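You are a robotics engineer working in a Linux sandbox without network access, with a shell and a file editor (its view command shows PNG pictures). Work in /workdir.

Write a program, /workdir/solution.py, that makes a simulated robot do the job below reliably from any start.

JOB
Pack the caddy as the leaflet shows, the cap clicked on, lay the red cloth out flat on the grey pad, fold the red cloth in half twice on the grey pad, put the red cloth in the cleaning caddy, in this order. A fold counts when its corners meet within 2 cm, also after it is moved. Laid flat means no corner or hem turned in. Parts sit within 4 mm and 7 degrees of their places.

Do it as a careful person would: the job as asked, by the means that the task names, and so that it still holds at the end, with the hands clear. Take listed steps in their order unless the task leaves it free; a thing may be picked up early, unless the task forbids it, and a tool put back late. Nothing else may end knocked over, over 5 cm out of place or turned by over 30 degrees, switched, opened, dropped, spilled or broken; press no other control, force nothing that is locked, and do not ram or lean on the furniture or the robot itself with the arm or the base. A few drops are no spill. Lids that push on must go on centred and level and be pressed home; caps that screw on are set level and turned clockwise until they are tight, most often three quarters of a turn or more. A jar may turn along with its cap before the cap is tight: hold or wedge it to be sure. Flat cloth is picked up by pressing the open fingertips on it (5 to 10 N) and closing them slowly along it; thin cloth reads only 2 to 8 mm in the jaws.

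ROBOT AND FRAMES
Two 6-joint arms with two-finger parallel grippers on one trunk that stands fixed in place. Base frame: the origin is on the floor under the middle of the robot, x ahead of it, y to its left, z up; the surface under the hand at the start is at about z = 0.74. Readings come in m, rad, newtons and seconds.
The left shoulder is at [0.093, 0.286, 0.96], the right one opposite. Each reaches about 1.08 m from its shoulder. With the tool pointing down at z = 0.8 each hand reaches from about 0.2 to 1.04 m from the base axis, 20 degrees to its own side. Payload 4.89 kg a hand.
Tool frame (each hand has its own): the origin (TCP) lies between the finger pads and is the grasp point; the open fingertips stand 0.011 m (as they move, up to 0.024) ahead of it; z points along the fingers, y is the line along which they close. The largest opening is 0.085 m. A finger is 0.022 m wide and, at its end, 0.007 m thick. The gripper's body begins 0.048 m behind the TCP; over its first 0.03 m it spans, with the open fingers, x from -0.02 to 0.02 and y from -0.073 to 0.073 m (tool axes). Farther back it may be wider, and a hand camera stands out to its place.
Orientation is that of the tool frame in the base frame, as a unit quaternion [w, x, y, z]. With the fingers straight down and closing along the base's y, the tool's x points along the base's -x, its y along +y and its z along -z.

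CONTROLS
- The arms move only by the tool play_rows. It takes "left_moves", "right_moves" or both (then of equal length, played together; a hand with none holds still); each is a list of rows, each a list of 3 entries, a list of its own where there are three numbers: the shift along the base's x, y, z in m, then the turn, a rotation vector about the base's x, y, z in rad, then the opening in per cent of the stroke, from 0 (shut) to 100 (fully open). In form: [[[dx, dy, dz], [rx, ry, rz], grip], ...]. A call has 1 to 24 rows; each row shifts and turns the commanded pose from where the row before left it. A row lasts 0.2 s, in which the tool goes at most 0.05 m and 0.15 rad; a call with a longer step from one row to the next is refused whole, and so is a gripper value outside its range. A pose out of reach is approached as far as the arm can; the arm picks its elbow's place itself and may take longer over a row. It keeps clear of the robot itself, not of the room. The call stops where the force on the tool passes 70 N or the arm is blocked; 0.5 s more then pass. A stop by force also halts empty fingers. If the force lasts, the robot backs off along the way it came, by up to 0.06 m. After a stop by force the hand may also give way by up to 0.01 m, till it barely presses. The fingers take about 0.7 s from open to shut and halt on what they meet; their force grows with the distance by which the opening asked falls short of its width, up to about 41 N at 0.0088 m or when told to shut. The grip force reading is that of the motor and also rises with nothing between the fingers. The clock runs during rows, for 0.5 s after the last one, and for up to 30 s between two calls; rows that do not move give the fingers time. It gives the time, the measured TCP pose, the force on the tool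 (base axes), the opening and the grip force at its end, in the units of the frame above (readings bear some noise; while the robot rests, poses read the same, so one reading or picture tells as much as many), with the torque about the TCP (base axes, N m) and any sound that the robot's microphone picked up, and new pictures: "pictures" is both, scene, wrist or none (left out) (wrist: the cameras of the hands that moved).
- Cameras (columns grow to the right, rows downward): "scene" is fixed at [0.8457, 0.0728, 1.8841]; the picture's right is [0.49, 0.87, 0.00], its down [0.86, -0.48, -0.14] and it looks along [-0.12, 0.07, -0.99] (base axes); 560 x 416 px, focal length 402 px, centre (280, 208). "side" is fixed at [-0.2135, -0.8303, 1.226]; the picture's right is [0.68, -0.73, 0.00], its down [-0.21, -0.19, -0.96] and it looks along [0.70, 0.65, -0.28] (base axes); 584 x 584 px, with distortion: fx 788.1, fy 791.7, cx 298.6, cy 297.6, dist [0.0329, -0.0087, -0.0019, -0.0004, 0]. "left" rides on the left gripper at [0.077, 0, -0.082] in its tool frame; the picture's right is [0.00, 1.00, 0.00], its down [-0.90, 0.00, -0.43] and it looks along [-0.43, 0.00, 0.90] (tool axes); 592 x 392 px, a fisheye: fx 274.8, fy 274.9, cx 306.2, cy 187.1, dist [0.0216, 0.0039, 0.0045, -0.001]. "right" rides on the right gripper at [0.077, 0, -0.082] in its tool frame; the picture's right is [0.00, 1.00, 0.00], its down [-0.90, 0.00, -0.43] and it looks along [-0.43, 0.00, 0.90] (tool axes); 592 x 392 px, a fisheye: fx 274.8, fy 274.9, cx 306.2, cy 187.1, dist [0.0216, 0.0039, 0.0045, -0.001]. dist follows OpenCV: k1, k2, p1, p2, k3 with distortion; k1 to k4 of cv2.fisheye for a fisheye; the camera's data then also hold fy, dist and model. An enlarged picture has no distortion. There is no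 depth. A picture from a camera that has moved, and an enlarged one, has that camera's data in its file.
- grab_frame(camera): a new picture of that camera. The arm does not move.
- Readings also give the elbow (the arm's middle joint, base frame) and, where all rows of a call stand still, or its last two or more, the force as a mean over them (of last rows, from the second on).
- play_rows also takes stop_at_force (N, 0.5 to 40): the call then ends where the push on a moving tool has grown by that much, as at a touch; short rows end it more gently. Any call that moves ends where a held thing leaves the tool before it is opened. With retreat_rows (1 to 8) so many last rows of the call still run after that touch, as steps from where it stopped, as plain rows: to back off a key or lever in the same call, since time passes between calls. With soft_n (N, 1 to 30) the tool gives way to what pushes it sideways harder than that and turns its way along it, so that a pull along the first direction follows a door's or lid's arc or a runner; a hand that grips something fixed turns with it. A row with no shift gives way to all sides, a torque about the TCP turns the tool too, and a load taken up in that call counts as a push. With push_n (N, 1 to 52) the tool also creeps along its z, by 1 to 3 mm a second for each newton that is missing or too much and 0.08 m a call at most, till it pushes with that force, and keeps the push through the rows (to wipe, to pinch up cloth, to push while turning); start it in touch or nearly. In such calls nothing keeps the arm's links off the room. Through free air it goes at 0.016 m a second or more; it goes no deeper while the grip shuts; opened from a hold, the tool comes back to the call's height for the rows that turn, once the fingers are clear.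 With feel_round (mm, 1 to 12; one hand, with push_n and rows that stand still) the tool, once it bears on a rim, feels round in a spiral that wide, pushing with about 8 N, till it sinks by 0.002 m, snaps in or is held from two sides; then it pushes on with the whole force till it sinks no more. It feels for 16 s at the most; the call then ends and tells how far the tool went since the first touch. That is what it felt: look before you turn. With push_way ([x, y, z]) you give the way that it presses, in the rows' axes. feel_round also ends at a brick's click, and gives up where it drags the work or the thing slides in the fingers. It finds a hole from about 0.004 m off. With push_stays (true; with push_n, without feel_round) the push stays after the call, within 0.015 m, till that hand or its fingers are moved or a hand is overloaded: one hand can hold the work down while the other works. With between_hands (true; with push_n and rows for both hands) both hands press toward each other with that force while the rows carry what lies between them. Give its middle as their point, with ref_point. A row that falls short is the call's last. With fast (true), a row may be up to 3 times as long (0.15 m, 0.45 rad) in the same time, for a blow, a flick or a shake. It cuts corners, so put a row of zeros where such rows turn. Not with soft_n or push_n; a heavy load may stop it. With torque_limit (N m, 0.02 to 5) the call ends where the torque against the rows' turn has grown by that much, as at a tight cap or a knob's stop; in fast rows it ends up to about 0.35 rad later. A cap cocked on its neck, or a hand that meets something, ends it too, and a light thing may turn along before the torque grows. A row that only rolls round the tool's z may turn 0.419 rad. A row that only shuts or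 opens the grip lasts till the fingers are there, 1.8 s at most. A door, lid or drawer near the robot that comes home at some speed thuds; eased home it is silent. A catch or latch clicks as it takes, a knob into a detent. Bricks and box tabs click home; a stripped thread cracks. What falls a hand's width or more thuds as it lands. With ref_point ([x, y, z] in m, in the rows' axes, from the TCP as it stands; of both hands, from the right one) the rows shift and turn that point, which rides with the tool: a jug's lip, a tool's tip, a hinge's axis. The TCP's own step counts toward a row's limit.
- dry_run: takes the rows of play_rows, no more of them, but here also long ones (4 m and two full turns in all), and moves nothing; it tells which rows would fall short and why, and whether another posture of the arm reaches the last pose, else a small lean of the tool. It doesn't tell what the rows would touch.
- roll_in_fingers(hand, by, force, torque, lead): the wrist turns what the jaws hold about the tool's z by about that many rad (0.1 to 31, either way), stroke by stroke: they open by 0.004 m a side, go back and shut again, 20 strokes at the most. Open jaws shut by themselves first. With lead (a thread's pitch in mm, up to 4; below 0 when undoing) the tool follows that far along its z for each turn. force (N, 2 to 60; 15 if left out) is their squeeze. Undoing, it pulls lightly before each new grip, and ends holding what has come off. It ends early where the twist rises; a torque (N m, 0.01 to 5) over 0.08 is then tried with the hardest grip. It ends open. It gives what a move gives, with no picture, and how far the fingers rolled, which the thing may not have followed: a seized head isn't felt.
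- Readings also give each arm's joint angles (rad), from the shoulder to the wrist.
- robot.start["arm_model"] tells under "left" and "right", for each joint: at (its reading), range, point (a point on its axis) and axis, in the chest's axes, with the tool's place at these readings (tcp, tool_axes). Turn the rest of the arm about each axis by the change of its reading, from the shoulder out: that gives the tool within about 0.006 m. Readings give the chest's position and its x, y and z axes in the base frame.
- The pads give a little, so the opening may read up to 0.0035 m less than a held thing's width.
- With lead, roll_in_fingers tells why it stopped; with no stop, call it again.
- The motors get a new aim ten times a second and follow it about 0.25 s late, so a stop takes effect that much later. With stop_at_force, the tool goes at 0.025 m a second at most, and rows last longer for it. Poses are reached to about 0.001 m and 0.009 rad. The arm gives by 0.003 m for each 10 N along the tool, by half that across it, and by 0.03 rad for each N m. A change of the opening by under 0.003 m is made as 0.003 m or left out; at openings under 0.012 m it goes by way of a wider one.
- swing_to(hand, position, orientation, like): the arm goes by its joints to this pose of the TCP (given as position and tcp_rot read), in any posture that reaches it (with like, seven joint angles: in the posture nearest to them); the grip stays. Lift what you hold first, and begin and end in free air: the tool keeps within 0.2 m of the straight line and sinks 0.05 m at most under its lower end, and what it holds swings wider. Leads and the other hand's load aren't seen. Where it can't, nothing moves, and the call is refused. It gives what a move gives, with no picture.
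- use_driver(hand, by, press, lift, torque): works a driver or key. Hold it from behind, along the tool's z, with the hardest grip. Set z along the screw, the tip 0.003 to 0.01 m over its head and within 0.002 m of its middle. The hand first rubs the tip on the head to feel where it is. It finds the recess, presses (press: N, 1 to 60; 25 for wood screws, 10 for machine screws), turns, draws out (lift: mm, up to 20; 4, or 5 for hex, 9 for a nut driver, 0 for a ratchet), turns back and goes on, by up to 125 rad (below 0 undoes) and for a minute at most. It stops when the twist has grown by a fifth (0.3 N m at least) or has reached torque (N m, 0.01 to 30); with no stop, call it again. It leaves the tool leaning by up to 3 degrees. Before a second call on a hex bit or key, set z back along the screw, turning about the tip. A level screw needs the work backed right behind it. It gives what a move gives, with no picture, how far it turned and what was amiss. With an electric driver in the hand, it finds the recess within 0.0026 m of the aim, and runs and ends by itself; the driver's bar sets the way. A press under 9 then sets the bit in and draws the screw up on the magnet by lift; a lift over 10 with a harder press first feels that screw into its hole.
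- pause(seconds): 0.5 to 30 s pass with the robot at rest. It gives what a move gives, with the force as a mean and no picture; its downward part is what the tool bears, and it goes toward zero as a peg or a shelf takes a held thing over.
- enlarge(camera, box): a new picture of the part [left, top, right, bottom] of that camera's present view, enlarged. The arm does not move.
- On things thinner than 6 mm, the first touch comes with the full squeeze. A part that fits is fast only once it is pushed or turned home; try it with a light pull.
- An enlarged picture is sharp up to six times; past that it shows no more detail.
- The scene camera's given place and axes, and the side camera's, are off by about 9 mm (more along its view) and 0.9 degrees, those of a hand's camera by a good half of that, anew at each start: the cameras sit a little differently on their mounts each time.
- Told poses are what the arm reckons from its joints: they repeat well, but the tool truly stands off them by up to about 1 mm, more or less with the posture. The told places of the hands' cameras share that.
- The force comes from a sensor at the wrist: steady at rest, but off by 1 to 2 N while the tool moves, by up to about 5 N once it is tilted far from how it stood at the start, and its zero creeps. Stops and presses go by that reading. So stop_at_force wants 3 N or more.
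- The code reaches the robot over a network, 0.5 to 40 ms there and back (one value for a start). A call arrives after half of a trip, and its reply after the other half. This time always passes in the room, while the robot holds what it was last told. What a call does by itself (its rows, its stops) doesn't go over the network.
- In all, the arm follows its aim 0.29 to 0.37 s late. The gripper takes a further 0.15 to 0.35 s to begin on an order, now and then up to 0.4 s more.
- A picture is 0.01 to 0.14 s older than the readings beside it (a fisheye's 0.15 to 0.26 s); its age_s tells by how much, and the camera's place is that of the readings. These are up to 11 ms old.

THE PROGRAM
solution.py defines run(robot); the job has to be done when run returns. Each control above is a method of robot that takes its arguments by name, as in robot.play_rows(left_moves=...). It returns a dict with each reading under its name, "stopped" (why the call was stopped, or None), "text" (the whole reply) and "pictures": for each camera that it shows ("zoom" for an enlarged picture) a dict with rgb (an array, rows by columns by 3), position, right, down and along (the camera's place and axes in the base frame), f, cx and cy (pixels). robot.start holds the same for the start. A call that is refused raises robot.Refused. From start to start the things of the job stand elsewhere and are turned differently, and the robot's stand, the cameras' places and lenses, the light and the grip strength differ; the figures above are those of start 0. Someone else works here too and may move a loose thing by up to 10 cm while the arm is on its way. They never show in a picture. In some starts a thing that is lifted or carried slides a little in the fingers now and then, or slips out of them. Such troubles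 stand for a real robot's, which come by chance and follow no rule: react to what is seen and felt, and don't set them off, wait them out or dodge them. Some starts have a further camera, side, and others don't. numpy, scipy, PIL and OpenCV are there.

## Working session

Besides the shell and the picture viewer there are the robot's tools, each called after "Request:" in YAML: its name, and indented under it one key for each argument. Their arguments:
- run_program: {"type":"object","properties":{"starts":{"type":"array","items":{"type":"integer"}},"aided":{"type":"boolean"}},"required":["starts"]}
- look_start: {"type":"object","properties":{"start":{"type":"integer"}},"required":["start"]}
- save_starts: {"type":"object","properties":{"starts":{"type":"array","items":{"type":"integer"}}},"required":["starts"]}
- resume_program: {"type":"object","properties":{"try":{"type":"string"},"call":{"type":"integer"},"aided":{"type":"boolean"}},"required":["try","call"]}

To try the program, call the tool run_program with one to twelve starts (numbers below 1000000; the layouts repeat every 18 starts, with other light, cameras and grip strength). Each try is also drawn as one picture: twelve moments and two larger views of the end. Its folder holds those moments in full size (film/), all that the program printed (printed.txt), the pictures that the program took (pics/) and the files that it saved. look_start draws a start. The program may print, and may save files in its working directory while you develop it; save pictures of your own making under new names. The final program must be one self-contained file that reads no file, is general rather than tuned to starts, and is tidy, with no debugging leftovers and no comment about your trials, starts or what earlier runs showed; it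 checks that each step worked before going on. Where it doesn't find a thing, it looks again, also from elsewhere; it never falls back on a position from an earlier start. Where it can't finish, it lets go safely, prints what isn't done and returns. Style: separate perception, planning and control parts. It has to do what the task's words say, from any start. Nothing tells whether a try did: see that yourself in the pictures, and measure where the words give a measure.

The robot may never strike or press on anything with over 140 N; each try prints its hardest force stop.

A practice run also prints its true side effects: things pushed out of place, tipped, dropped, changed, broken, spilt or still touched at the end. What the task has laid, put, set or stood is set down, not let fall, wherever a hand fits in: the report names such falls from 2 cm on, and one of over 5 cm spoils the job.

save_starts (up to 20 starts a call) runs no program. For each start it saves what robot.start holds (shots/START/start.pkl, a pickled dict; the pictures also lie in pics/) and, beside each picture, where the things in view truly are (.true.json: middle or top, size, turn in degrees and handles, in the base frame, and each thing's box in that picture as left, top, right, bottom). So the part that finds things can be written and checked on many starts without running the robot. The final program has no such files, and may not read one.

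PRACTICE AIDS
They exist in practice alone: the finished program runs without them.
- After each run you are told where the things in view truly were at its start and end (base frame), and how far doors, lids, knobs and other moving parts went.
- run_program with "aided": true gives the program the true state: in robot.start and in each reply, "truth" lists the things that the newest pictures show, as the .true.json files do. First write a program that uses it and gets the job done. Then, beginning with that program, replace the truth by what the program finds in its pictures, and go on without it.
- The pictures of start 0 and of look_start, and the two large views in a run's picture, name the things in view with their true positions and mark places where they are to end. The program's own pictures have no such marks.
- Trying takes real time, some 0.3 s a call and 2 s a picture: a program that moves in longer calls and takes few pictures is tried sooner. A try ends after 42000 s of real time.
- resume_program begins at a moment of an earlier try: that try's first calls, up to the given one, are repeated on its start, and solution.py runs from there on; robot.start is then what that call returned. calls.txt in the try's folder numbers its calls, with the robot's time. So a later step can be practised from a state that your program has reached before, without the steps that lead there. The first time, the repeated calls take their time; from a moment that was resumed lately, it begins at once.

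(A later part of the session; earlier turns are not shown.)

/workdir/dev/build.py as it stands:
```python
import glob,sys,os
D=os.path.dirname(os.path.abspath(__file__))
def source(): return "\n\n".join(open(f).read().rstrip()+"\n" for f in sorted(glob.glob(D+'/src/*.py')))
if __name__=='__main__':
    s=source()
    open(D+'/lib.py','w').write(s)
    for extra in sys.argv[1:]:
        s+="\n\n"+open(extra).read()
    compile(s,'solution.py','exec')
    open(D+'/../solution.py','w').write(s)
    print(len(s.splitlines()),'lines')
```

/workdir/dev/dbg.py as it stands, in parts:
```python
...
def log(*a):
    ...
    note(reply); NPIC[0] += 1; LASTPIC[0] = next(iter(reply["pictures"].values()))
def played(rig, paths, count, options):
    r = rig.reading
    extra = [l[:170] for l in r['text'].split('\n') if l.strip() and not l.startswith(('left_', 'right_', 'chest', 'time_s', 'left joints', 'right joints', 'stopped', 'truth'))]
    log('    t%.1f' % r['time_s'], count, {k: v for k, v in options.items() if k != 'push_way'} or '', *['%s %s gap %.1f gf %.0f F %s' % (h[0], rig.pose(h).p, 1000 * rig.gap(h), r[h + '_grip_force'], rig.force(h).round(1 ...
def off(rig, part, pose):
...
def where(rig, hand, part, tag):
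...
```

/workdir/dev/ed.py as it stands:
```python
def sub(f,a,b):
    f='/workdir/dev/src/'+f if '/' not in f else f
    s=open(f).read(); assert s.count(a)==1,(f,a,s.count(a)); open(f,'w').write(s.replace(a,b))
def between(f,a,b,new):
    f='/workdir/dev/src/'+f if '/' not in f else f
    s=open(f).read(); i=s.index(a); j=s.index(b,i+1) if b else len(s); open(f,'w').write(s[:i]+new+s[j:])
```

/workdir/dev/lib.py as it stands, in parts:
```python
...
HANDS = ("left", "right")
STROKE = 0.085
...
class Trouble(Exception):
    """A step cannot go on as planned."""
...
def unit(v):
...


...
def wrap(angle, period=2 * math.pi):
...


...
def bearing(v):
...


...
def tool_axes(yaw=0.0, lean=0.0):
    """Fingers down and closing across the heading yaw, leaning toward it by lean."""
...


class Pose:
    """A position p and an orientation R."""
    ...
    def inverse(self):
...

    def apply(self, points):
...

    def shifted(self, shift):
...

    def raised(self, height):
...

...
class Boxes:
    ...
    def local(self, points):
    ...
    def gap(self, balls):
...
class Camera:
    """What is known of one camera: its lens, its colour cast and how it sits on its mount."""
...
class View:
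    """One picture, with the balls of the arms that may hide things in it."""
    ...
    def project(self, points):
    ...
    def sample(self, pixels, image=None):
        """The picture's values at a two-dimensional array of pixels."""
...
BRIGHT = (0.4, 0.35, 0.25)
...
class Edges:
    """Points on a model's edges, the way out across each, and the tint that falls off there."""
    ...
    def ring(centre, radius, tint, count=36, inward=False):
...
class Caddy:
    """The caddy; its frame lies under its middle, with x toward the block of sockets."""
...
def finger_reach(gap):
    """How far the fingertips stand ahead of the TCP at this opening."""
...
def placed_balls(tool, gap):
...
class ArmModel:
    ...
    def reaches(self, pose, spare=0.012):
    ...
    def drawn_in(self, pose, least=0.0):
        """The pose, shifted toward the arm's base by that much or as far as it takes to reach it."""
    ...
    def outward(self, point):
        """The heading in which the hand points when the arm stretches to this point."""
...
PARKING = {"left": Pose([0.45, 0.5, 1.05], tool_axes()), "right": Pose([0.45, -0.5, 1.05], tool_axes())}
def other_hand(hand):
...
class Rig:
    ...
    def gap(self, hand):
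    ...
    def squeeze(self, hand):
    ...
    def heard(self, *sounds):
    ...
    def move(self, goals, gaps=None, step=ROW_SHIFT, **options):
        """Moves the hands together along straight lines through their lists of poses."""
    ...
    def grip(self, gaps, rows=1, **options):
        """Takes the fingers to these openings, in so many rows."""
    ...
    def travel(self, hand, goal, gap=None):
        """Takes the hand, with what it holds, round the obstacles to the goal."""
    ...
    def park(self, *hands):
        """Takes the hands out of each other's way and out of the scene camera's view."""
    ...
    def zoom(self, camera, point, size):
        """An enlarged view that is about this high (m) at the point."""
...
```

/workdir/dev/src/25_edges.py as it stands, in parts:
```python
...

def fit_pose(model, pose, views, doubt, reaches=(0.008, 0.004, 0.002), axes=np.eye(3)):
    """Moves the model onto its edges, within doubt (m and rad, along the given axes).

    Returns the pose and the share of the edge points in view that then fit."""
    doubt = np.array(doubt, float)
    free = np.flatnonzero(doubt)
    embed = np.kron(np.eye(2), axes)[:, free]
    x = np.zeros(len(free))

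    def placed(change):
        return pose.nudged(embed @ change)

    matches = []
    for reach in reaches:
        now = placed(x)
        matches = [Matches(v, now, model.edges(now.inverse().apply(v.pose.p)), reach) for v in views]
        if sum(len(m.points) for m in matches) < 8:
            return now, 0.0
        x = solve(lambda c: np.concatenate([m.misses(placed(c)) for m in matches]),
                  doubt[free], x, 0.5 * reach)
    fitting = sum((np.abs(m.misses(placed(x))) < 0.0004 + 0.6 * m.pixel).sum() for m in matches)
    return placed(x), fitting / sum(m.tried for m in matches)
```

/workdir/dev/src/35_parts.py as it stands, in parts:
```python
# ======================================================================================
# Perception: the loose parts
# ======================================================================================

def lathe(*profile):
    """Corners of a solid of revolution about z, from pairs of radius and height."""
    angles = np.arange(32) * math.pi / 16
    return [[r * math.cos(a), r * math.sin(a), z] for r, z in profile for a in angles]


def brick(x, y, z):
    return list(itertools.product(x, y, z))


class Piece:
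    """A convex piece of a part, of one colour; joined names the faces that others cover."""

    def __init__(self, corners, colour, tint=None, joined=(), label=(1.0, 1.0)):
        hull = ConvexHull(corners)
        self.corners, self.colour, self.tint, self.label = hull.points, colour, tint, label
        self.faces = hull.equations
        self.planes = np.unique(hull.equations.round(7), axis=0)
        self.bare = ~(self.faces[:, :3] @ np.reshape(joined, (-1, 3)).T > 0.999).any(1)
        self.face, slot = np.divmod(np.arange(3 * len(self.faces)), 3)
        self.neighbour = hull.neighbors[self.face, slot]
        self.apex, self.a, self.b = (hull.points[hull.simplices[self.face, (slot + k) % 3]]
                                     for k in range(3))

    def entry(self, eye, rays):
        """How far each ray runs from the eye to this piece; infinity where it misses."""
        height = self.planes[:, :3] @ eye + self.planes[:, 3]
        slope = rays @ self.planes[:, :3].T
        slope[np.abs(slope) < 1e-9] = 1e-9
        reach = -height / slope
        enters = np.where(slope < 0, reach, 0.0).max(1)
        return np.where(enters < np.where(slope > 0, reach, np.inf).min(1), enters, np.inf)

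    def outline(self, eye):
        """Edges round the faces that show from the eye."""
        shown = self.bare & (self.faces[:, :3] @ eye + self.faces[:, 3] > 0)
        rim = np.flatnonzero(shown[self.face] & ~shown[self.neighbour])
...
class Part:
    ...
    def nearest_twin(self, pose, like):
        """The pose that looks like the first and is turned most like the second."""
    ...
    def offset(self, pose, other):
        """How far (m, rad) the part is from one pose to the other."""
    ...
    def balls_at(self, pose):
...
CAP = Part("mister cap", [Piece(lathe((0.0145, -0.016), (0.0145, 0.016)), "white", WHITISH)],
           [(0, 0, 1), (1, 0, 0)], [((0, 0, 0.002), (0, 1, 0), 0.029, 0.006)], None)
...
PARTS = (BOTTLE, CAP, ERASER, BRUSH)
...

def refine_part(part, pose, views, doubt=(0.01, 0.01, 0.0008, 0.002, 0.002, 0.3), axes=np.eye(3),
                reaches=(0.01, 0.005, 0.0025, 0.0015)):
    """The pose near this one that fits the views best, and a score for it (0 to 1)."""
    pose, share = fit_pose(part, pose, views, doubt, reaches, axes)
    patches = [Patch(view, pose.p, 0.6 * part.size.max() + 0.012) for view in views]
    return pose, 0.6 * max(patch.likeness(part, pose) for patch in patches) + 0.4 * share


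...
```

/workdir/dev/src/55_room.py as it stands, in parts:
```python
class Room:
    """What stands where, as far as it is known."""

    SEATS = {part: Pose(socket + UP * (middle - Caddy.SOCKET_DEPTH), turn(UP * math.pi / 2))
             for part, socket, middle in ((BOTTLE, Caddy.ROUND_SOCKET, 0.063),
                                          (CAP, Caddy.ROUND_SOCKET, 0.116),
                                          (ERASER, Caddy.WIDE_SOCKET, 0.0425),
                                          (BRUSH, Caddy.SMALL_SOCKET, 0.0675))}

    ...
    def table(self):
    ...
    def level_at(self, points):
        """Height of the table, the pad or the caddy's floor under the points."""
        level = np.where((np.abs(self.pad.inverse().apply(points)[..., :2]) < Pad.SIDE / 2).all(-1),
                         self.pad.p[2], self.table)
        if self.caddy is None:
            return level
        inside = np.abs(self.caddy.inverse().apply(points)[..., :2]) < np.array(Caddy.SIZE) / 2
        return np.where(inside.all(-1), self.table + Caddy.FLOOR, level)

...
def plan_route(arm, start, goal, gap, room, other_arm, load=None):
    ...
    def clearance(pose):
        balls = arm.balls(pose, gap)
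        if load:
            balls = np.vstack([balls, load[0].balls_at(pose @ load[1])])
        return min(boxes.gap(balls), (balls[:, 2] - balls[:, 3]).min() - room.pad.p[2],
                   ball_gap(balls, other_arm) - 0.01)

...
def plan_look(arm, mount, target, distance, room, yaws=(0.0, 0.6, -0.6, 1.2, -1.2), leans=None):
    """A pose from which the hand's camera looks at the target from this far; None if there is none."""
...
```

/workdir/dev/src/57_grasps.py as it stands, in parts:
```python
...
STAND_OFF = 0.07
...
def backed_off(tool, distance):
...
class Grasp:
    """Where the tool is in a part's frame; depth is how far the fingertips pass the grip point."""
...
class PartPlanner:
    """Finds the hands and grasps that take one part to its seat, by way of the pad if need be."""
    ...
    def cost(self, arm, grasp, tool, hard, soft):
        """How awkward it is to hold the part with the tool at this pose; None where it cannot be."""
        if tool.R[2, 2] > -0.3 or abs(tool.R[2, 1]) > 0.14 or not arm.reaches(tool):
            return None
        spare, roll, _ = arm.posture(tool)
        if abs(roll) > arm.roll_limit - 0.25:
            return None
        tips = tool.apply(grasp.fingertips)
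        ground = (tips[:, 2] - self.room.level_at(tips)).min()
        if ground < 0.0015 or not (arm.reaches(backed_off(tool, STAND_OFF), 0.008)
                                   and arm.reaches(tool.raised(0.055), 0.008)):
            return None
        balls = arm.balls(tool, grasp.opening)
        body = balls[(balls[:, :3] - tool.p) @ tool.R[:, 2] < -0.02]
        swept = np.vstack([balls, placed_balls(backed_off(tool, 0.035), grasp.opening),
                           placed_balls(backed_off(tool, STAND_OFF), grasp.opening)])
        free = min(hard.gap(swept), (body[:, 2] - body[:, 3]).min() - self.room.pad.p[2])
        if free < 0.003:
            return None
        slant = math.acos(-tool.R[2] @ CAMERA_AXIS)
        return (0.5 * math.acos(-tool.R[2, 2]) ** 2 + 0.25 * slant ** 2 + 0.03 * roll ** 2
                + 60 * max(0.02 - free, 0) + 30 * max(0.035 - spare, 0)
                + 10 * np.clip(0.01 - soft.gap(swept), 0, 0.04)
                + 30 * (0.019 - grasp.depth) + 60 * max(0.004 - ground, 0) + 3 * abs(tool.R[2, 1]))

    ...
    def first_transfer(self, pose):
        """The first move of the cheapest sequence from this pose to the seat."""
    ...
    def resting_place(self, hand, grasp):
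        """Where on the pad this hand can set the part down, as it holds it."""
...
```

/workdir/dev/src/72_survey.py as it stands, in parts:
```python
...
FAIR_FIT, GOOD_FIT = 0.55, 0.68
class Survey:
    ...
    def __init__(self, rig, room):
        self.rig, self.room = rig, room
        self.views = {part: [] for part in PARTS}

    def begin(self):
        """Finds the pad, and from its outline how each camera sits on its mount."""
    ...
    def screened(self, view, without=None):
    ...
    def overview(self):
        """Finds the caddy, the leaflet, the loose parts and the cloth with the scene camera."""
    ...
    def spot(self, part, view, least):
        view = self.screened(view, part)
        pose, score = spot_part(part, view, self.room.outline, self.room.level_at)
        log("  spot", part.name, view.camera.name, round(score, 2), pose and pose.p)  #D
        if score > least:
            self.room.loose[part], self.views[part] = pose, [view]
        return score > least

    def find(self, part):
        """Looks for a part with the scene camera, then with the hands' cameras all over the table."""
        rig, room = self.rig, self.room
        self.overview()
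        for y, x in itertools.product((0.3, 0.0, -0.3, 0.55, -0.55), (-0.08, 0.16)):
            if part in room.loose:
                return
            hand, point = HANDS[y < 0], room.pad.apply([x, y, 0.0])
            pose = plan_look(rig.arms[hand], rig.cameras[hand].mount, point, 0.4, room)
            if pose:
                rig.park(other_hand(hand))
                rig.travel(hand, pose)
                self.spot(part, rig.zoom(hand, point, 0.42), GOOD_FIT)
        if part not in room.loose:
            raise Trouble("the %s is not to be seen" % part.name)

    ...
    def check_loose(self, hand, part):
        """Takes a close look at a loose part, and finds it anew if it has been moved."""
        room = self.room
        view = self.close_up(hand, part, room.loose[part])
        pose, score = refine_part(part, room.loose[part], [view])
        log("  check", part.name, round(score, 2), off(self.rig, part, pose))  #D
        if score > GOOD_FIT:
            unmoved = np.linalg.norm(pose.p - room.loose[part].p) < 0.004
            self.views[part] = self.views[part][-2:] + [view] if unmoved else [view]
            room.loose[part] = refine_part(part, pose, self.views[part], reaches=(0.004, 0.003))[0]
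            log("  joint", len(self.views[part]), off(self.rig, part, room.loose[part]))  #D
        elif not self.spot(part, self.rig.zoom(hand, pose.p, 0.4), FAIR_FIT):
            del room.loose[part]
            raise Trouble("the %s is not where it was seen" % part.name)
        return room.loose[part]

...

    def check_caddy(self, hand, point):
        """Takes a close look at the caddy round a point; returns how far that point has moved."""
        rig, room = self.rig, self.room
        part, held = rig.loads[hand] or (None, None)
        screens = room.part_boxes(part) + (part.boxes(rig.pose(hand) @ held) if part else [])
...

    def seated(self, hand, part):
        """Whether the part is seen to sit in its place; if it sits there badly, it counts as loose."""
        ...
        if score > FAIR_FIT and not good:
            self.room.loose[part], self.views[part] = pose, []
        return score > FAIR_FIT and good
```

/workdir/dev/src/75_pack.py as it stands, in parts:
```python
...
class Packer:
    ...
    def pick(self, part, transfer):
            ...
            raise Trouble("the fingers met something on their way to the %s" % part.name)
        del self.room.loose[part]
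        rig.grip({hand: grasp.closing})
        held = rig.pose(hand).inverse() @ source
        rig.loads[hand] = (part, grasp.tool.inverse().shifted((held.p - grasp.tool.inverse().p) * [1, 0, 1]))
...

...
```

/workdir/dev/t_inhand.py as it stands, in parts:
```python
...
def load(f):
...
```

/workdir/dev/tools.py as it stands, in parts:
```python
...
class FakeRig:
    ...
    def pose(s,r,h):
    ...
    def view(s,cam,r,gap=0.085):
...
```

View /workdir/v/a.png

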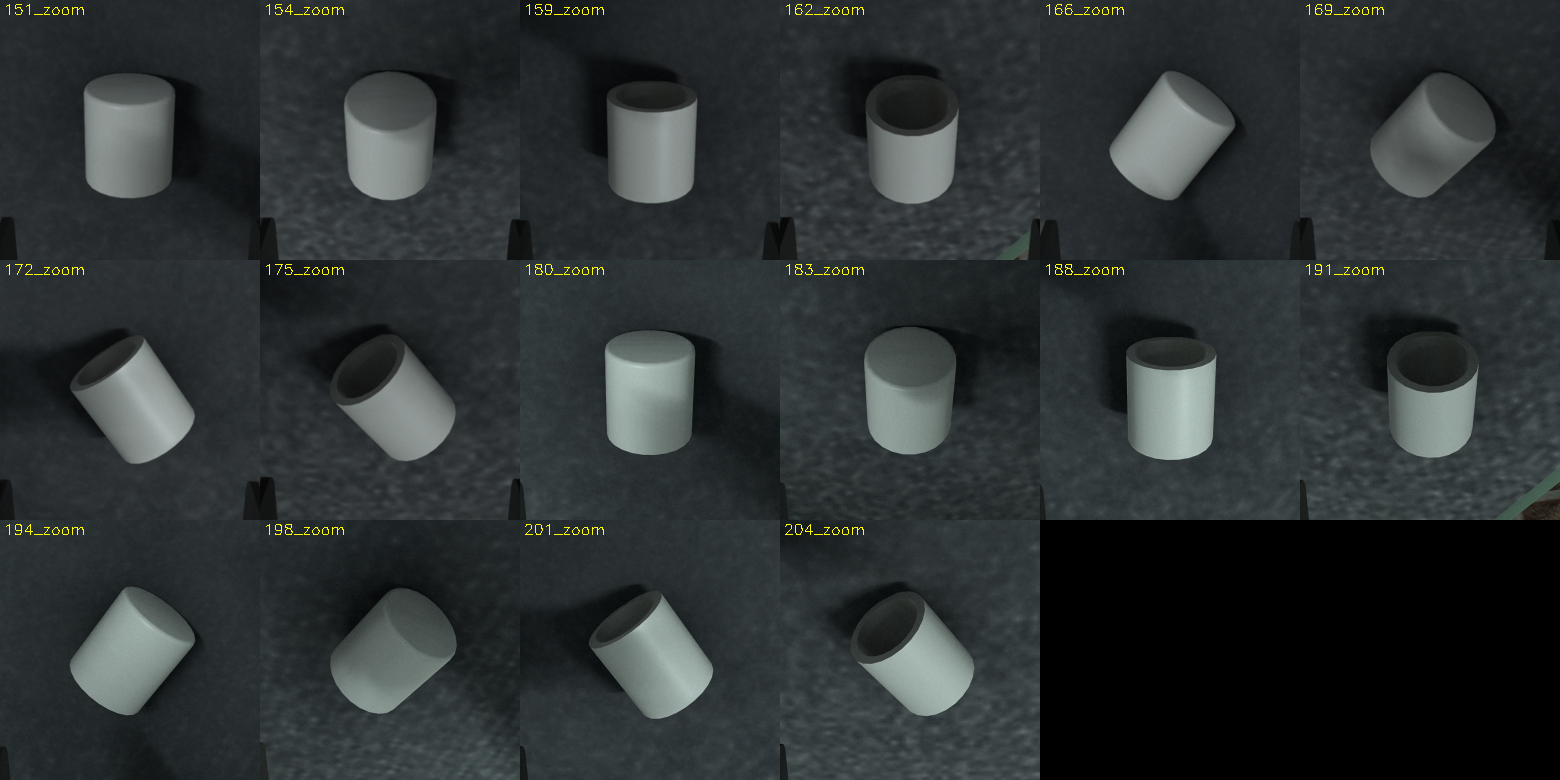

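```bash
cd /workdir/dev; python3 - <<'E'
from ed import *
between('35_parts.py','def locate_held',None,'''def hollowness(view, cap):
    """How much darker the middle of the cap's end that faces the camera is than that end's rim."""
    end = np.array([0.0, 0.0, math.copysign(0.016, cap.R[:, 2] @ (view.pose.p - cap.p))])
    rim, *inner = (view.sample(view.project(cap.apply(Edges.ring(end, r, BRIGHT).points))[None],
                               view.colours.level) for r in (0.0128, 0.008, 0.004))
    return math.log(np.median(rim) / np.percentile(inner, 20))
''')
E
python3 build.py; cat > t_end.py <<'E'
from tools import *
cp=pickle.load(open('/workdir/runs/010_start13/cp_bottle.pkl','rb'))
for f in sorted(glob.glob('/workdir/runs/012_start13/end*.pkl')):
    d=pickle.load(open(f,'rb')); tool=Pose(*d['tool'])
    cam=Camera(d['hand'],d['pic'],tool); p,R,g=cp['cams'][d['hand']]; cam.correction=Pose(p,R); cam.gains=g
    v=View(cam,d['pic']); q,s=refine_part(CAP,Pose(*d['pose']),[v],(0.003,0.003,0.0005,0,0,0.1))
    print(f[-9:],round(s,2),((q.p-d['truth']['centre'])*1000).round(1),'facing %.2f'%(q.R[:,2]@unit(v.pose.p-q.p)),'hollow %.2f %.2f'%(hollowness(v,q),hollowness(v,Pose(*d['pose']))))
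E
python3 t_end.py
```

```text
1773 lines
end01.pkl 0.98 [ 1.3 -1.9  0.4] facing -0.42 hollow 0.05 0.07
end02.pkl 0.76 [ 1.5 -2.3  0.4] facing -0.71 hollow 0.05 0.02
end03.pkl 0.78 [-0.2 -0.2  0.2] facing 0.43 hollow 0.40 -0.15
end04.pkl 0.86 [ 0.  -0.5  0.4] facing 0.71 hollow 0.58 0.45
end05.pkl 0.99 [ 1.7 -1.3  0.4] facing -0.35 hollow 0.05 0.07
end06.pkl 0.78 [ 1.8 -1.3  0.4] facing -0.58 hollow 0.07 0.06
end07.pkl 0.94 [0.3 0.1 0.2] facing 0.35 hollow 0.32 -0.21
end08.pkl 0.87 [0.5 0.1 0.3] facing 0.59 hollow 0.67 0.33
end09.pkl 1.0 [ 1.4 -0.8  0.2] facing -0.45 hollow 0.04 0.05
end10.pkl 0.78 [ 1.7 -1.4  0.1] facing -0.73 hollow 0.00 -0.01
end11.pkl 0.8 [ 0.6 -1.5  0.1] facing 0.45 hollow 0.37 0.39
end12.pkl 0.84 [ 0.6 -1.4  0.1] facing 0.73 hollow 0.59 0.58
end13.pkl 0.99 [ 0.8 -0.6  0.2] facing -0.36 hollow 0.07 0.08
end14.pkl 0.81 [ 1.6 -1.   0.2] facing -0.58 hollow 0.05 0.08
end15.pkl 0.81 [ 0.2 -1.2  0.1] facing 0.38 hollow 0.34 0.24
end16.pkl 0.86 [ 0.3 -0.8  0.1] facing 0.63 hollow 0.63 0.61
```

```bash
cd /workdir/dev; python3 - <<'E'
from ed import *
sub('35_parts.py','doubt=(0.01, 0.01, 0.0008, 0.002, 0.002, 0.3), axes=np.eye(3),\n                reaches','doubt=(0.01, 0.01, 0, 0, 0, 0.3),\n                reaches')
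sub('35_parts.py','fit_pose(part, pose, views, doubt, reaches, axes)','fit_pose(part, pose, views, doubt, reaches)')
sub('25_edges.py','reaches=(0.008, 0.004, 0.002), axes=np.eye(3)):\n    """Moves the model onto its edges, within doubt (m and rad, along the given axes).','reaches):\n    """Moves the model onto its edges, within doubt (m and rad, along and about the base\'s axes).')
sub('25_edges.py','embed = np.kron(np.eye(2), axes)[:, free]','embed = np.eye(6)[:, free]')
sub('55_room.py','''        inside = np.abs(self.caddy.inverse().apply(points)[..., :2]) < np.array(Caddy.SIZE) / 2
        return np.where(inside.all(-1), self.table + Caddy.FLOOR, level)''','''        local = self.caddy.inverse().apply(points)[..., :2]
        floor = np.where(local[..., 0] > Caddy.SIZE[0] / 2 - Caddy.BLOCK, Caddy.HEIGHT, Caddy.FLOOR)
        return np.where((np.abs(local) < np.array(Caddy.SIZE) / 2).all(-1), self.table + floor, level)''')
sub('55_room.py',"Height of the table, the pad or the caddy's floor under the points.","Height of the table, the pad or the caddy under the points.")
sub('55_room.py','''            balls = np.vstack([balls, load[0].balls_at(pose @ load[1])])''','''            balls = np.vstack([balls, load[0].balls_at((pose @ load[1]).raised(-SLIDE / 2))])''')
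sub('55_room.py','class Room:','SLIDE = 0.03\n\n\nclass Room:')
between('72_survey.py','    def find(self, part):','    def check_caddy(','''    def peer(self, hand, point, distance, **choices):
        """Takes the hand's camera to where it looks at the point; tells whether it could."""
        rig = self.rig
        pose = plan_look(rig.arms[hand], rig.cameras[hand].mount, point, distance, self.room, **choices)
        if pose:
            rig.park(other_hand(hand))
            rig.travel(hand, pose, STROKE)
        return pose is not None

    def find(self, part):
        """Looks for a part with the scene camera, then with the hands' cameras all over the table."""
        rig, room = self.rig, self.room
        self.overview()
        seat = room.seat(part)
        if part not in room.loose or np.linalg.norm((room.loose[part].p - seat.p)[:2]) < 0.03:
            self.check_seat(part)
        for y, x in itertools.product((0.3, 0.0, -0.3, 0.55, -0.55), (-0.08, 0.16)):
            hand, point = HANDS[y < 0], room.pad.apply([x, y, 0.0])
            if part not in room.loose and self.peer(hand, point, 0.4):
                self.spot(part, rig.zoom(hand, point, 0.42), GOOD_FIT)
        if part not in room.loose:
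            raise Trouble("the %s is not to be seen" % part.name)

    def close_up(self, hand, part, pose):
        return self.screened(self.rig.zoom(hand, pose.p, 1.1 * part.size.max() + 0.05), part)

    def check_loose(self, hand, part):
        """Takes a close look at a loose part, and finds it anew if it has been moved."""
        room = self.room
        view = self.close_up(hand, part, room.loose[part])
        pose, score = refine_part(part, room.loose[part], [view])
        unmoved = np.linalg.norm(pose.p - room.loose[part].p) < 0.004
        log("  check", part.name, round(score, 2), off(self.rig, part, pose))  #D
        if score > GOOD_FIT:
            self.views[part] = self.views[part][-2:] + [view] if unmoved else [view]
            room.loose[part] = refine_part(part, pose, self.views[part], reaches=(0.004, 0.003))[0]
            log("  joint", len(self.views[part]), off(self.rig, part, room.loose[part]))  #D
            return room.loose[part]
        propped, score = refine_part(part, pose, self.views[part][-2:] + [view],
                                     (0.01, 0.01, 0.01, 0.2, 0.2, 0.2), (0.015, 0.008, 0.004, 0.002))
        log("  propped", round(score, 2), off(self.rig, part, propped))  #D
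        if not self.spot(part, self.rig.zoom(hand, pose.p, 0.4), max(score - 0.05, FAIR_FIT)):
            if score < GOOD_FIT:
                del room.loose[part]
                raise Trouble("the %s is not where it was seen" % part.name)
            room.loose[part], self.views[part] = propped, self.views[part] + [view]
        return room.loose[part]

    def check_cap(self):
        """Looks at an end of the loose cap, to tell its open end from its top."""
        rig, room = self.rig, self.room
        cap = room.loose[CAP]
        for hand in sorted(HANDS, key=lambda h: np.linalg.norm(cap.p - rig.arms[h].base)):
            endwise = wrap(bearing(cap.R[:, 2]) - rig.arms[hand].outward(cap.p), math.pi)
            choices = {} if abs(cap.R[2, 2]) > 0.7 else dict(
                yaws=endwise + np.array([0.0, 0.5, -0.5, 0.8, -0.8]), leans=(0.35, 0.6))
            if self.peer(hand, cap.p, 0.22, **choices):
                cap = self.check_loose(hand, CAP)
                view = self.views[CAP][-1]
                seen = refine_part(CAP, cap, [view], reaches=(0.003, 0.0015))[0]
                facing = cap.R[:, 2] @ unit(view.pose.p - cap.p)
                log("  hollow", round(hollowness(view, seen), 2), round(facing, 2))  #D
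                if abs(facing) > 0.3:
                    if (hollowness(view, seen) > 0.2) == (facing > 0):
                        room.loose[CAP] = Pose(cap.p, cap.R * [1, -1, -1])
                    self.cap_known = True
                    return

''')
between('72_survey.py','    def seated(self, hand, part):',None,'''    def check_seat(self, part):
        """Looks at a part's place; a part that is seen there counts as loose at that pose."""
        room = self.room
        if not self.peer("right", room.seat(part).p, 0.24, leans=np.arange(0.2, 0.9, 0.1)):
            raise Trouble("the caddy is out of reach")
        self.check_caddy("right", room.seat(part).p)
        seat = room.seat(part)
        view = self.close_up("right", part, seat)
        fits = [refine_part(part, seat.raised(height), [view], (0.001, 0.001, 0.004, 0.03, 0.03, 0.05),
                            (0.006, 0.004, 0.002)) for height in (0.0, 0.01, 0.02)]
        pose, score = max(fits, key=lambda fit: fit[1] - 4.0 * abs(fit[0].p[2] - seat.p[2]))
        log("  seated", part.name, [round(f[1], 2) for f in fits], (pose.p - seat.p) * 1000, round(part.offset(pose, seat)[1], 3), off(self.rig, part, pose))  #D
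        if score > 0.45:
            room.loose[part], self.views[part] = pose, []
''')
sub('72_survey.py','''        self.views = {part: [] for part in PARTS}
''','''        self.views = {part: [] for part in PARTS}
        self.cap_known = False
''')
sub('72_survey.py','''            self.room.loose[part], self.views[part] = pose, [view]
        return score > least''','''            self.room.loose[part], self.views[part] = pose, [view]
            self.cap_known &= part is not CAP
        return score > least''')
open('src/75_pack.py','w').write('''# ======================================================================================
# Control: packing the caddy
# ======================================================================================

CAP_DEPTH = 0.026


class Packer:
    """Takes each part to its seat."""

    def __init__(self, rig, room, survey):
        self.rig, self.room, self.survey = rig, room, survey

    def pack(self, part):
        room, planner = self.room, PartPlanner(part, self.rig.arms, self.room)
        problem = "it does not get there"
        for _ in range(14):
            try:
                if part not in room.loose:
                    self.survey.find(part)
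                if self.in_seat(part) and self.finish(part):
                    room.packed.add(part)
                    del room.loose[part]
                    return
                if part is CAP and not self.survey.cap_known:
                    self.survey.check_cap()
                transfer = planner.first_transfer(room.loose[part])
                log(part.name, transfer.hand, transfer.source.p, transfer.target.p, round(transfer.cost, 1), transfer.grasp.width, transfer.grasp.depth)  #D
                if self.pick(part, transfer):
                    self.deliver(part, transfer)
            except Trouble as trouble:
                problem = trouble
                log("TROUBLE", trouble)  #D
                self.recover(part, planner)
        raise Trouble("the %s is not packed: %s" % (part.name, problem))

    def in_seat(self, part, proud=0.025):
        """Whether the part stands in its place, at most this much too high."""
        pose, seat = self.room.loose[part], self.room.seat(part)
        return (np.linalg.norm((pose.p - seat.p)[:2]) < 0.007 and pose.p[2] - seat.p[2] < proud
                and part.offset(pose, seat)[1] < 0.14)

    def finish(self, part):
        """Presses the cap on, or a part home that stands proud; tells whether it then sits well."""
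        if part is CAP or not self.in_seat(part, 0.004):
            self.press(part, (20.0, 35.0, 50.0) if part is CAP else (8.0,))
            del self.room.loose[part]
            self.survey.check_seat(part)
            if part not in self.room.loose:
                raise Trouble("the %s has left its place" % part.name)
        return self.in_seat(part, 0.005)

    def pick(self, part, transfer):
        """Takes the part up, unless it turns out to be elsewhere."""
        rig, hand, grasp, source = self.rig, transfer.hand, transfer.grasp, transfer.source
        rig.park(other_hand(hand))
        for high in (True, False):
            ready = backed_off(source @ grasp.tool, STAND_OFF)
            if high:
                lowest = placed_balls(ready, STROKE)[:, 2].min()
                ready = rig.arms[hand].drawn_in(ready.raised(max(self.room.table + 0.16 - lowest, 0.03)))
            rig.travel(hand, ready, grasp.opening)
            source = part.nearest_twin(self.survey.check_loose(hand, part), source)
            shift, twist = part.offset(source, transfer.source)
            if shift > 0.012 or twist > 0.2:
                return False
        tool = source @ grasp.tool
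        rig.move({hand: backed_off(tool, STAND_OFF - 0.01)})
        if rig.move({hand: tool}, step=0.005, stop_at_force=8.0):
            raise Trouble("the fingers met something on their way to the %s" % part.name)
        del self.room.loose[part]
        rig.grip({hand: grasp.closing})
        held = rig.pose(hand).inverse() @ source
        rig.loads[hand] = (part, grasp.tool.inverse().shifted((held.p - grasp.tool.inverse().p) * [1, 0, 1]))
        log("  held", part.name, off(rig, part, rig.pose(hand) @ rig.loads[hand][1]))  #D
        self.check_grip(hand, grasp)
        rig.move({hand: rig.pose(hand).raised(0.045)}, step=0.015)
        self.check_grip(hand, grasp)
        return True

    def holding(self, hand):
        return self.rig.squeeze(hand) > 3.0 and self.rig.gap(hand) > self.rig.asked[hand] + 0.0008

    def check_grip(self, hand, grasp):
        if not self.holding(hand) or self.rig.gap(hand) > grasp.width + 0.003:
            part, self.rig.loads[hand] = self.rig.loads[hand][0], None
            raise Trouble("the fingers do not hold the %s" % part.name)

    def carrying(self, hand, pose):
        """The tool's pose that puts the held part at this pose."""
        return pose @ self.rig.loads[hand][1].inverse()

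    def deliver(self, part, transfer):
        """Puts the held part where the transfer ends."""
        if np.linalg.norm(transfer.target.p - self.room.seat(part).p) > 0.03:
            self.set_down(transfer.hand, transfer.target, transfer.grasp.opening)
        else:
            self.insert(transfer.hand, part, transfer)
            self.release(transfer.hand, transfer.grasp.width + 0.014)
            self.room.loose[part] = self.room.seat(part).raised(0.01)
            self.rig.park("left")
            self.survey.peer("right", self.room.seat(part).p, 0.24, leans=np.arange(0.2, 0.9, 0.1))
            del self.room.loose[part]
            self.survey.check_seat(part)

    def set_down(self, hand, target, opening):
        rig = self.rig
        tool = self.carrying(hand, target)
        rig.travel(hand, tool.raised(SLIDE + 0.015))
        if not rig.move({hand: tool.raised(0.005)}, step=0.004, stop_at_force=4.0):
            rig.move({hand: tool.raised(-0.006)}, step=0.0015, stop_at_force=3.0)
        part = rig.loads[hand][0]
        self.room.loose[part], self.survey.views[part] = target, []
        self.release(hand, opening)

    def release(self, hand, opening):
        rig = self.rig
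        rig.grip({hand: opening})
        rig.loads[hand] = None
        rig.move({hand: rig.arms[hand].drawn_in(backed_off(rig.pose(hand), STAND_OFF))}, step=0.02)

    def insert(self, hand, part, transfer):
        rig, room = self.rig, self.room
        depth = CAP_DEPTH if part is CAP else Caddy.SOCKET_DEPTH

        def seated():
            return self.carrying(hand, part.nearest_twin(room.seat(part), transfer.target))

        for _ in range(2):
            for _ in range(3):
                rig.travel(hand, seated().raised(depth + SLIDE + 0.005))
                self.check_grip(hand, transfer.grasp)
                if self.survey.check_caddy(hand, room.seat(part).raised(depth).p) < 0.01:
                    break
            if self.lower(hand, seated(), depth):
                return
            rig.move({hand: rig.pose(hand).raised(SLIDE)}, step=0.01)
        raise Trouble("the %s does not go into its place" % part.name)

    def lower(self, hand, seated, depth):
        """Lowers the held part by touch, as it may have slid down in the fingers; tells if it went in."""
        rig = self.rig

        def height():
            return rig.pose(hand).p[2] - seated.p[2]

        rig.move({hand: seated.raised(depth + SLIDE)}, step=0.01)
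        touched = (rig.move({hand: seated.raised(depth + 0.005)}, step=0.004, stop_at_force=4.0)
                   or rig.move({hand: seated.raised(depth - 0.008)}, step=0.0015, stop_at_force=4.0))
        rim = max(height(), depth)
        log("  lowered", touched, round(1000 * height(), 1))  #D
        if touched and not rig.heard("snap"):
            rig.grip({hand: rig.asked[hand]}, rows=2, push_n=9.0, feel_round=3.0, push_way=[0, 0, -1])
        if rig.heard("snap"):
            return True
        if height() > rim - 0.0015:
            return False
        rig.move({hand: rig.pose(hand).raised(0.006 - height())}, step=0.004, stop_at_force=12.0)
        if rig.heard("snap"):
            return True
        rig.move({hand: rig.pose(hand).raised(-0.004 - height())}, step=0.0015, stop_at_force=8.0)
        log("  down", round(1000 * height(), 1))  #D
        return rig.heard("snap") or height() < rim - 0.004

    def press(self, part, forces):
        """Presses a part home with the shut fingertips, harder and harder until it clicks."""
        rig, room = self.rig, self.room

        def on_top():
            top = room.seat(part).raised(part.size[2] / 2 + finger_reach(0.0)).p
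            return Pose(top, tool_axes(rig.arms["right"].outward(top)))

        rig.park("left")
        rig.travel("right", on_top().raised(0.06), 0.0)
        self.survey.check_caddy("right", room.seat(part).p)
        rig.move({"right": on_top().raised(0.035)}, step=0.02)
        if not rig.move({"right": on_top().raised(0.008)}, step=0.004, stop_at_force=4.0):
            rig.move({"right": on_top().raised(-0.005)}, step=0.002, stop_at_force=4.0)
        for force in forces:
            rig.grip({"right": 0.0}, rows=6, push_n=force)
            if rig.heard("snap", "click"):
                break
        rig.move({"right": on_top().raised(0.06)}, step=0.02)

    def recover(self, part, planner):
        """Frees the hands after trouble, and forgets where the part was."""
        rig = self.rig
        for hand in HANDS:
            if rig.loads[hand] and self.holding(hand):
                self.set_aside(hand, part, planner)
            elif np.linalg.norm(rig.pose(hand).p - PARKING[hand].p) > 0.01:
                self.release(hand, min(rig.gap(hand) + 0.015, STROKE))
        self.room.loose.pop(part, None)

    def set_aside(self, hand, part, planner):
        rig = self.rig
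        grasp = Grasp(rig.loads[hand][1].inverse(), rig.gap(hand) + 0.005, 0.0, 0.019)
        self.set_down(hand, planner.resting_place(hand, grasp), grasp.opening)
''')
sub('75_pack.py','''            self.room.loose[part] = self.room.seat(part).raised(0.01)
            self.rig.park("left")
            self.survey.peer("right", self.room.seat(part).p, 0.24, leans=np.arange(0.2, 0.9, 0.1))
            del self.room.loose[part]
''','')
sub('75_pack.py','''            del self.room.loose[part]
            self.survey.check_seat(part)
            if part not''','''            self.room.loose.pop(part)
            self.survey.check_seat(part)
            if part not''')
sub('72_survey.py','''        room = self.room
        if not self.peer("right", room.seat(part).p, 0.24, leans=np.arange(0.2, 0.9, 0.1)):
            raise Trouble("the caddy is out of reach")
''','''        room = self.room
        elsewhere, room.loose[part] = room.loose.get(part), room.seat(part).raised(0.01)
        reached = self.peer("right", room.seat(part).p, 0.24, leans=np.arange(0.2, 0.9, 0.1))
        del room.loose[part]
        if not reached:
            raise Trouble("the caddy is out of reach")
''')
sub('72_survey.py','''            room.loose[part], self.views[part] = pose, []
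''','''            room.loose[part], self.views[part] = pose, []
        elif elsewhere:
            room.loose[part] = elsewhere
''')
sub('57_grasps.py','''        ground = (tips[:, 2] - self.room.level_at(tips)).min()''','''        ground = (tips[:, 2] - self.room.level_at(tips)).min()''')
sub('57_grasps.py','arm.reaches(tool.raised(0.055), 0.008)','arm.reaches(tool.raised(0.072), 0.006)')
sub('/workdir/dev/dbg.py','''def played(rig, paths, count, options):
    r = rig.reading
''','''LIMIT = [700]
def played(rig, paths, count, options):
    r = rig.reading
    if r['time_s'] > LIMIT[0]: raise RuntimeError('time limit')
''')
E
python3 build.py dbg.py e7.py; cat t_plan.py | head -30
```

```text
1901 lines
from tools import *
import time
for s in map(int,sys.argv[1:]):
    st=pickle.load(open(f'/workdir/shots/{s}/start.pkl','rb')); R=FakeRig(st)
    T={}
    for f in glob.glob(f'/workdir/shots/{s}/pics/*.true.json'):
        d=json.load(open(f))
        for t in (d if isinstance(d,list) else d['things']):
            T.setdefault(t['name'],{}).update(t)
    room=Room(); room.pad=Pose(T['grey pad']['top']); c=T['cleaning caddy']
    room.caddy=Pose(room.pad.p+[-0.01,-0.31,-0.004]); room.leaflet=spot_leaflet(R.view('scene',st['pictures']['scene']),room.pad)
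    room.leaflet=Box(Pose(room.pad.apply([0.2,0,0]),turn([0,0.55,0]))@Pose([0.05,0,0.16]),(0.1,0.46,0.38))
    cl=T['red cloth']; room.heap=Box(Pose(cl['centre']),(0.16,0.22,0.06))
    for p in PARTS:
        t=T[p.name]; yaw=math.radians(t.get('yaw',0))
        R0=p.rests[0]
        if p is BRUSH:
            R0=turn([-math.pi/2,0,0]).T; yaw=wrap(yaw-math.pi/2,math.pi)
        room.loose[p]=p.resting(turn(UP*yaw)@R0,t['centre'],0.74)
    print(s,room.pad.p)
    for p in PARTS:
        pl=PartPlanner(p,R.arms,room)
        for k in range(4):
            t0=time.time()
            try: tr=pl.first_transfer(room.loose[p])
            except Trouble as e: print('   !!!!!',e,room.loose[p].p); break
            a,b=tr.source@tr.grasp.tool,tr.target@tr.grasp.tool; arm=R.arms[tr.hand]; t1=time.time()
            other=R.arms['left' if tr.hand=='right' else 'right'].balls(Pose([0.45,0.5 if tr.hand=='right' else -0.5,1.05],tool_axes()),0.085)
            final=np.linalg.norm(tr.target.p-room.seat(p).p)<0.001
            try: rt=plan_route(arm,a.raised(0.03),b.raised(0.055 if final else 0.03),tr.grasp.width,room,other,(p,tr.grasp.tool.inverse())); top=max(q.p[2] for q in rt)
```

```bash
cd /workdir/dev; sed -i 's/a.raised(0.03),b.raised(0.055 if final else 0.03)/a.raised(0.045),b.raised(0.069 if final else 0.045)/' t_plan.py; (python3 t_plan.py 0 1 2 3 4 5 6 7 8 > /tmp/a.txt 2>&1 &  python3 t_plan.py 9 10 11 12 13 14 15 16 17 > /tmp/b.txt 2>&1; wait); cat /tmp/a.txt /tmp/b.txt | grep -c . ; cat /tmp/a.txt /tmp/b.txt | grep -E '!!|Error|no free' ; head -12 /tmp/a.txt | cut -c1-170
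```

```text
124
0 [0.78  0.015 0.744]
  mister bottle left   cost 3.3 w 0.042 d 0.019 from [0.941 0.326 0.817] lean 50 roll -1.3 to [ 0.874 -0.225  0.825] lean 50 roll -2.7 top 0.907 n 17 1.6s 0.2s
  mister cap    left   cost 4.4 w 0.029 d 0.008 from [0.95  0.402 0.768] lean 50 roll -1.4 to [ 0.869 -0.217  0.876] lean 50 roll -2.7 top 0.952 n 18 1.7s 0.1s
  felt eraser   left   cost 3.3 w 0.025 d 0.019 from [1.087 0.382 0.812] lean 40 roll 0.1 to [ 0.678 -0.004  0.816] lean 40 roll 0.1 top 0.919 n 16 6.4s 0.2s
  felt eraser   right  cost 2.2 w 0.045 d 0.019 from [ 0.68  -0.005  0.815] lean 10 roll -0.6 to [ 0.875 -0.298  0.819] lean 10 roll 1.5 top 0.901 n 25 0.8s 0.2s
  dusting brush right  cost 4.7 w 0.038 d -0.001 from [0.619 0.335 0.766] lean 40 roll -2.7 to [ 0.857 -0.367  0.848] lean 50 roll -0.1 top 0.929 n 34 1.0s 0.3s
1 [ 0.78  -0.135  0.744]
  mister bottle right  cost 2.5 w 0.042 d 0.019 from [0.872 0.125 0.817] lean 30 roll 2.5 to [ 0.875 -0.378  0.825] lean 30 roll 1.0 top 0.914 n 16 2.1s 0.1s
  mister cap    left   cost 3.1 w 0.029 d 0.013 from [1.007 0.218 0.767] lean 20 roll -2.6 to [ 0.683 -0.076  0.771] lean 20 roll -0.2 top 0.875 n 25 3.2s 0.2s
  mister cap    right  cost 3.0 w 0.029 d 0.013 from [ 0.68  -0.075  0.772] lean 0 roll 0.1 to [ 0.875 -0.377  0.876] lean 0 roll -0.1 top 0.948 n 12 2.9s 0.1s
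  felt eraser   left   cost 2.1 w 0.045 d 0.019 from [0.895 0.226 0.811] lean 10 roll 1.0 to [ 0.68  -0.075  0.815] lean 10 roll -0.5 top 0.918 n 11 6.7s 0.2s
  felt eraser   right  cost 2.2 w 0.045 d 0.019 from [ 0.68  -0.075  0.815] lean 10 roll 0.3 to [ 0.875 -0.448  0.819] lean 10 roll 1.3 top 0.976 n 16 0.6s 0.1s
```

Request:
run_program:
  starts: [3,4,8,9,12,13]
  aided: true

```text
start 3: the program ran to its end; ended at 404 s after 241 calls; force stops 0; side effects: none; picture: runs/013_start3/film.png
truly, at the start (base frame, m): mister bottle middle [0.936, 0.342, 0.803], turned -80.0 degrees; felt eraser middle [0.865, 0.233, 0.782], turned -20.0 degrees; dusting brush middle [0.635, 0.234, 0.748], turned 0.0 degrees; mister cap middle [0.938, 0.273, 0.756], turned 91.0 degrees; red cloth middle [0.752, 0.245, 0.761], its own corners [[0.73, 0.343, 0.741], [0.803, 0.286, 0.745], [0.703, 0.123, 0.745], [0.709, 0.281, 0.741]], 24% lying open; grey pad top [0.78, -0.035, 0.744], turned -90.0 degrees; cleaning caddy top [0.739, -0.345, 0.746], turned -90.0 degrees
truly, at the end (base frame, m): mister bottle middle [0.876, -0.277, 0.811], turned 130.0 degrees; felt eraser middle [0.876, -0.348, 0.79], turned -90.0 degrees; dusting brush middle [0.876, -0.417, 0.816], turned 91.0 degrees; mister cap middle [0.876, -0.277, 0.864], turned 121.0 degrees; red cloth middle [0.752, 0.246, 0.761], its own corners [[0.73, 0.343, 0.741], [0.803, 0.286, 0.745], [0.703, 0.123, 0.745], [0.709, 0.281, 0.741]], 23% lying open; grey pad top [0.78, -0.035, 0.744], turned -90.0 degrees; cleaning caddy top [0.739, -0.345, 0.746], turned -90.0 degrees

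start 4: the program ran to its end; ended at 327 s after 211 calls; force stops 0; side effects: none; picture: runs/013_start4/film.png
truly, at the start (base frame, m): mister bottle middle [0.999, 0.258, 0.803], turned 115.0 degrees; felt eraser middle [0.88, 0.371, 0.782], turned 124.0 degrees; dusting brush middle [0.647, 0.316, 0.748], turned 2.0 degrees; mister cap middle [0.874, 0.462, 0.756], turned 97.0 degrees; red cloth middle [0.792, 0.27, 0.763], its own corners [[0.771, 0.365, 0.745], [0.838, 0.308, 0.743], [0.728, 0.152, 0.745], [0.765, 0.315, 0.785]], 16% lying open; grey pad top [0.78, 0.015, 0.744], turned -90.0 degrees; cleaning caddy top [0.739, -0.295, 0.746], turned -90.0 degrees; cleaning caddy middle [0.77, -0.295, 0.761], turned -90.0 degrees
truly, at the end (base frame, m): mister bottle middle [0.875, -0.227, 0.811], turned 117.0 degrees; felt eraser middle [0.876, -0.299, 0.79], turned -90.0 degrees; dusting brush middle [0.875, -0.368, 0.816], turned 90.0 degrees; mister cap middle [0.875, -0.227, 0.864], turned 151.0 degrees; red cloth middle [0.792, 0.27, 0.763], its own corners [[0.771, 0.365, 0.745], [0.838, 0.308, 0.743], [0.728, 0.152, 0.745], [0.765, 0.315, 0.785]], 16% lying open; grey pad top [0.78, 0.015, 0.744], turned -90.0 degrees; cleaning caddy top [0.739, -0.295, 0.746], turned -90.0 degrees

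start 8: the program ran to its end; ended at 376 s after 222 calls; force stops 0; side effects: none; picture: runs/013_start8/film.png
truly, at the start (base frame, m): mister bottle middle [0.982, 0.238, 0.803], turned -127.0 degrees; felt eraser middle [0.891, 0.192, 0.782], turned -32.0 degrees; dusting brush middle [0.643, 0.287, 0.748], turned 11.0 degrees; mister cap middle [0.912, 0.309, 0.756], turned -84.0 degrees; red cloth middle [0.76, 0.238, 0.76], its own corners [[0.737, 0.321, 0.741], [0.808, 0.281, 0.748], [0.702, 0.123, 0.745], [0.725, 0.29, 0.743]], 25% lying open; grey pad top [0.78, -0.035, 0.744], turned -90.0 degrees; cleaning caddy top [0.739, -0.345, 0.746], turned -90.0 degrees
truly, at the end (base frame, m): mister bottle middle [0.876, -0.276, 0.811], turned 55.0 degrees; felt eraser middle [0.874, -0.348, 0.79], turned 90.0 degrees; dusting brush middle [0.875, -0.416, 0.816], turned 90.0 degrees; mister cap middle [0.876, -0.276, 0.864], turned -56.0 degrees; red cloth middle [0.76, 0.238, 0.76], its own corners [[0.737, 0.321, 0.741], [0.808, 0.281, 0.748], [0.702, 0.123, 0.745], [0.725, 0.29, 0.743]], 25% lying open; grey pad top [0.78, -0.035, 0.744], turned -90.0 degrees; cleaning caddy top [0.739, -0.345, 0.746], turned -90.0 degrees

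start 9: the program ran to its end; ended at 329 s after 212 calls; force stops 0; side effects: none; picture: runs/013_start9/film.png
truly, at the start (base frame, m): mister bottle middle [0.864, 0.343, 0.803], turned -60.0 degrees; felt eraser middle [0.842, 0.197, 0.782], turned 113.0 degrees; dusting brush middle [0.662, 0.276, 0.748], turned -7.0 degrees; mister cap middle [1.002, 0.327, 0.756], turned -127.0 degrees; red cloth middle [0.768, 0.305, 0.764], its own corners [[0.742, 0.409, 0.749], [0.796, 0.337, 0.746], [0.712, 0.2, 0.741], [0.725, 0.36, 0.756]], 24% lying open; grey pad top [0.78, -0.035, 0.744], turned -90.0 degrees; cleaning caddy top [0.739, -0.345, 0.746], turned -90.0 degrees; cleaning caddy middle [0.77, -0.345, 0.761], turned -90.0 degrees
truly, at the end (base frame, m): mister bottle middle [0.876, -0.278, 0.811], turned 174.0 degrees; felt eraser middle [0.875, -0.349, 0.79], turned 90.0 degrees; dusting brush middle [0.875, -0.418, 0.816], turned 90.0 degrees; mister cap middle [0.876, -0.278, 0.864], turned -97.0 degrees; red cloth middle [0.768, 0.305, 0.764], its own corners [[0.743, 0.409, 0.749], [0.796, 0.337, 0.746], [0.712, 0.2, 0.741], [0.725, 0.36, 0.756]], 24% lying open; grey pad top [0.78, -0.035, 0.744], turned -90.0 degrees; cleaning caddy top [0.739, -0.345, 0.746], turned -90.0 degrees

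start 12: the program ran to its end; ended at 191 s after 133 calls; force stops 0; side effects: none; picture: runs/013_start12/film.png
truly, at the start (base frame, m): mister bottle middle [0.935, 0.408, 0.803], turned 85.0 degrees; felt eraser middle [0.944, 0.192, 0.782], turned -40.0 degrees; dusting brush middle [0.67, 0.219, 0.748], turned -2.0 degrees; mister cap middle [0.855, 0.239, 0.756], turned 142.0 degrees; red cloth middle [0.763, 0.275, 0.763], its own corners [[0.725, 0.362, 0.741], [0.812, 0.322, 0.746], [0.712, 0.166, 0.741], [0.714, 0.314, 0.741]], 21% lying open; grey pad top [0.78, -0.035, 0.744], turned -90.0 degrees; cleaning caddy top [0.739, -0.345, 0.746], turned -90.0 degrees
truly, at the end (base frame, m): mister bottle middle [1.03, -0.067, 0.761], turned 3.0 degrees; felt eraser middle [0.944, 0.192, 0.782], turned -40.0 degrees; dusting brush middle [0.67, 0.219, 0.748], turned -2.0 degrees; mister cap middle [0.855, 0.239, 0.756], turned 142.0 degrees; red cloth middle [0.763, 0.275, 0.763], its own corners [[0.725, 0.362, 0.741], [0.812, 0.322, 0.746], [0.712, 0.166, 0.741], [0.714, 0.314, 0.741]], 21% lying open; grey pad top [0.78, -0.035, 0.744], turned -90.0 degrees; cleaning caddy top [0.739, -0.345, 0.746], turned -90.0 degrees

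start 13: the program ran to its end; ended at 305 s after 192 calls; force stops 0; side effects: none; picture: runs/013_start13/film.png
truly, at the start (base frame, m): mister bottle middle [0.846, 0.19, 0.803], turned -123.0 degrees; felt eraser middle [0.95, 0.264, 0.782], turned 72.0 degrees; dusting brush middle [0.652, 0.276, 0.748], turned 16.0 degrees; mister cap middle [0.962, 0.385, 0.756], turned 24.0 degrees; red cloth middle [0.777, 0.235, 0.761], its own corners [[0.769, 0.342, 0.743], [0.82, 0.262, 0.749], [0.714, 0.131, 0.745], [0.745, 0.286, 0.745]], 23% lying open; grey pad top [0.78, -0.035, 0.744], turned -90.0 degrees; cleaning caddy top [0.739, -0.345, 0.746], turned -90.0 degrees; cleaning caddy middle [0.77, -0.345, 0.761], turned -90.0 degrees
truly, at the end (base frame, m): mister bottle middle [0.876, -0.277, 0.811], turned -60.0 degrees; felt eraser middle [0.876, -0.348, 0.79], turned -90.0 degrees; dusting brush middle [0.875, -0.417, 0.816], turned 90.0 degrees; mister cap middle [0.876, -0.277, 0.864], turned 45.0 degrees; red cloth middle [0.777, 0.235, 0.761], its own corners [[0.769, 0.342, 0.743], [0.82, 0.262, 0.749], [0.714, 0.131, 0.745], [0.745, 0.286, 0.745]], 23% lying open; grey pad top [0.78, -0.035, 0.744], turned -90.0 degrees; cleaning caddy top [0.739, -0.345, 0.746], turned -90.0 degrees
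```

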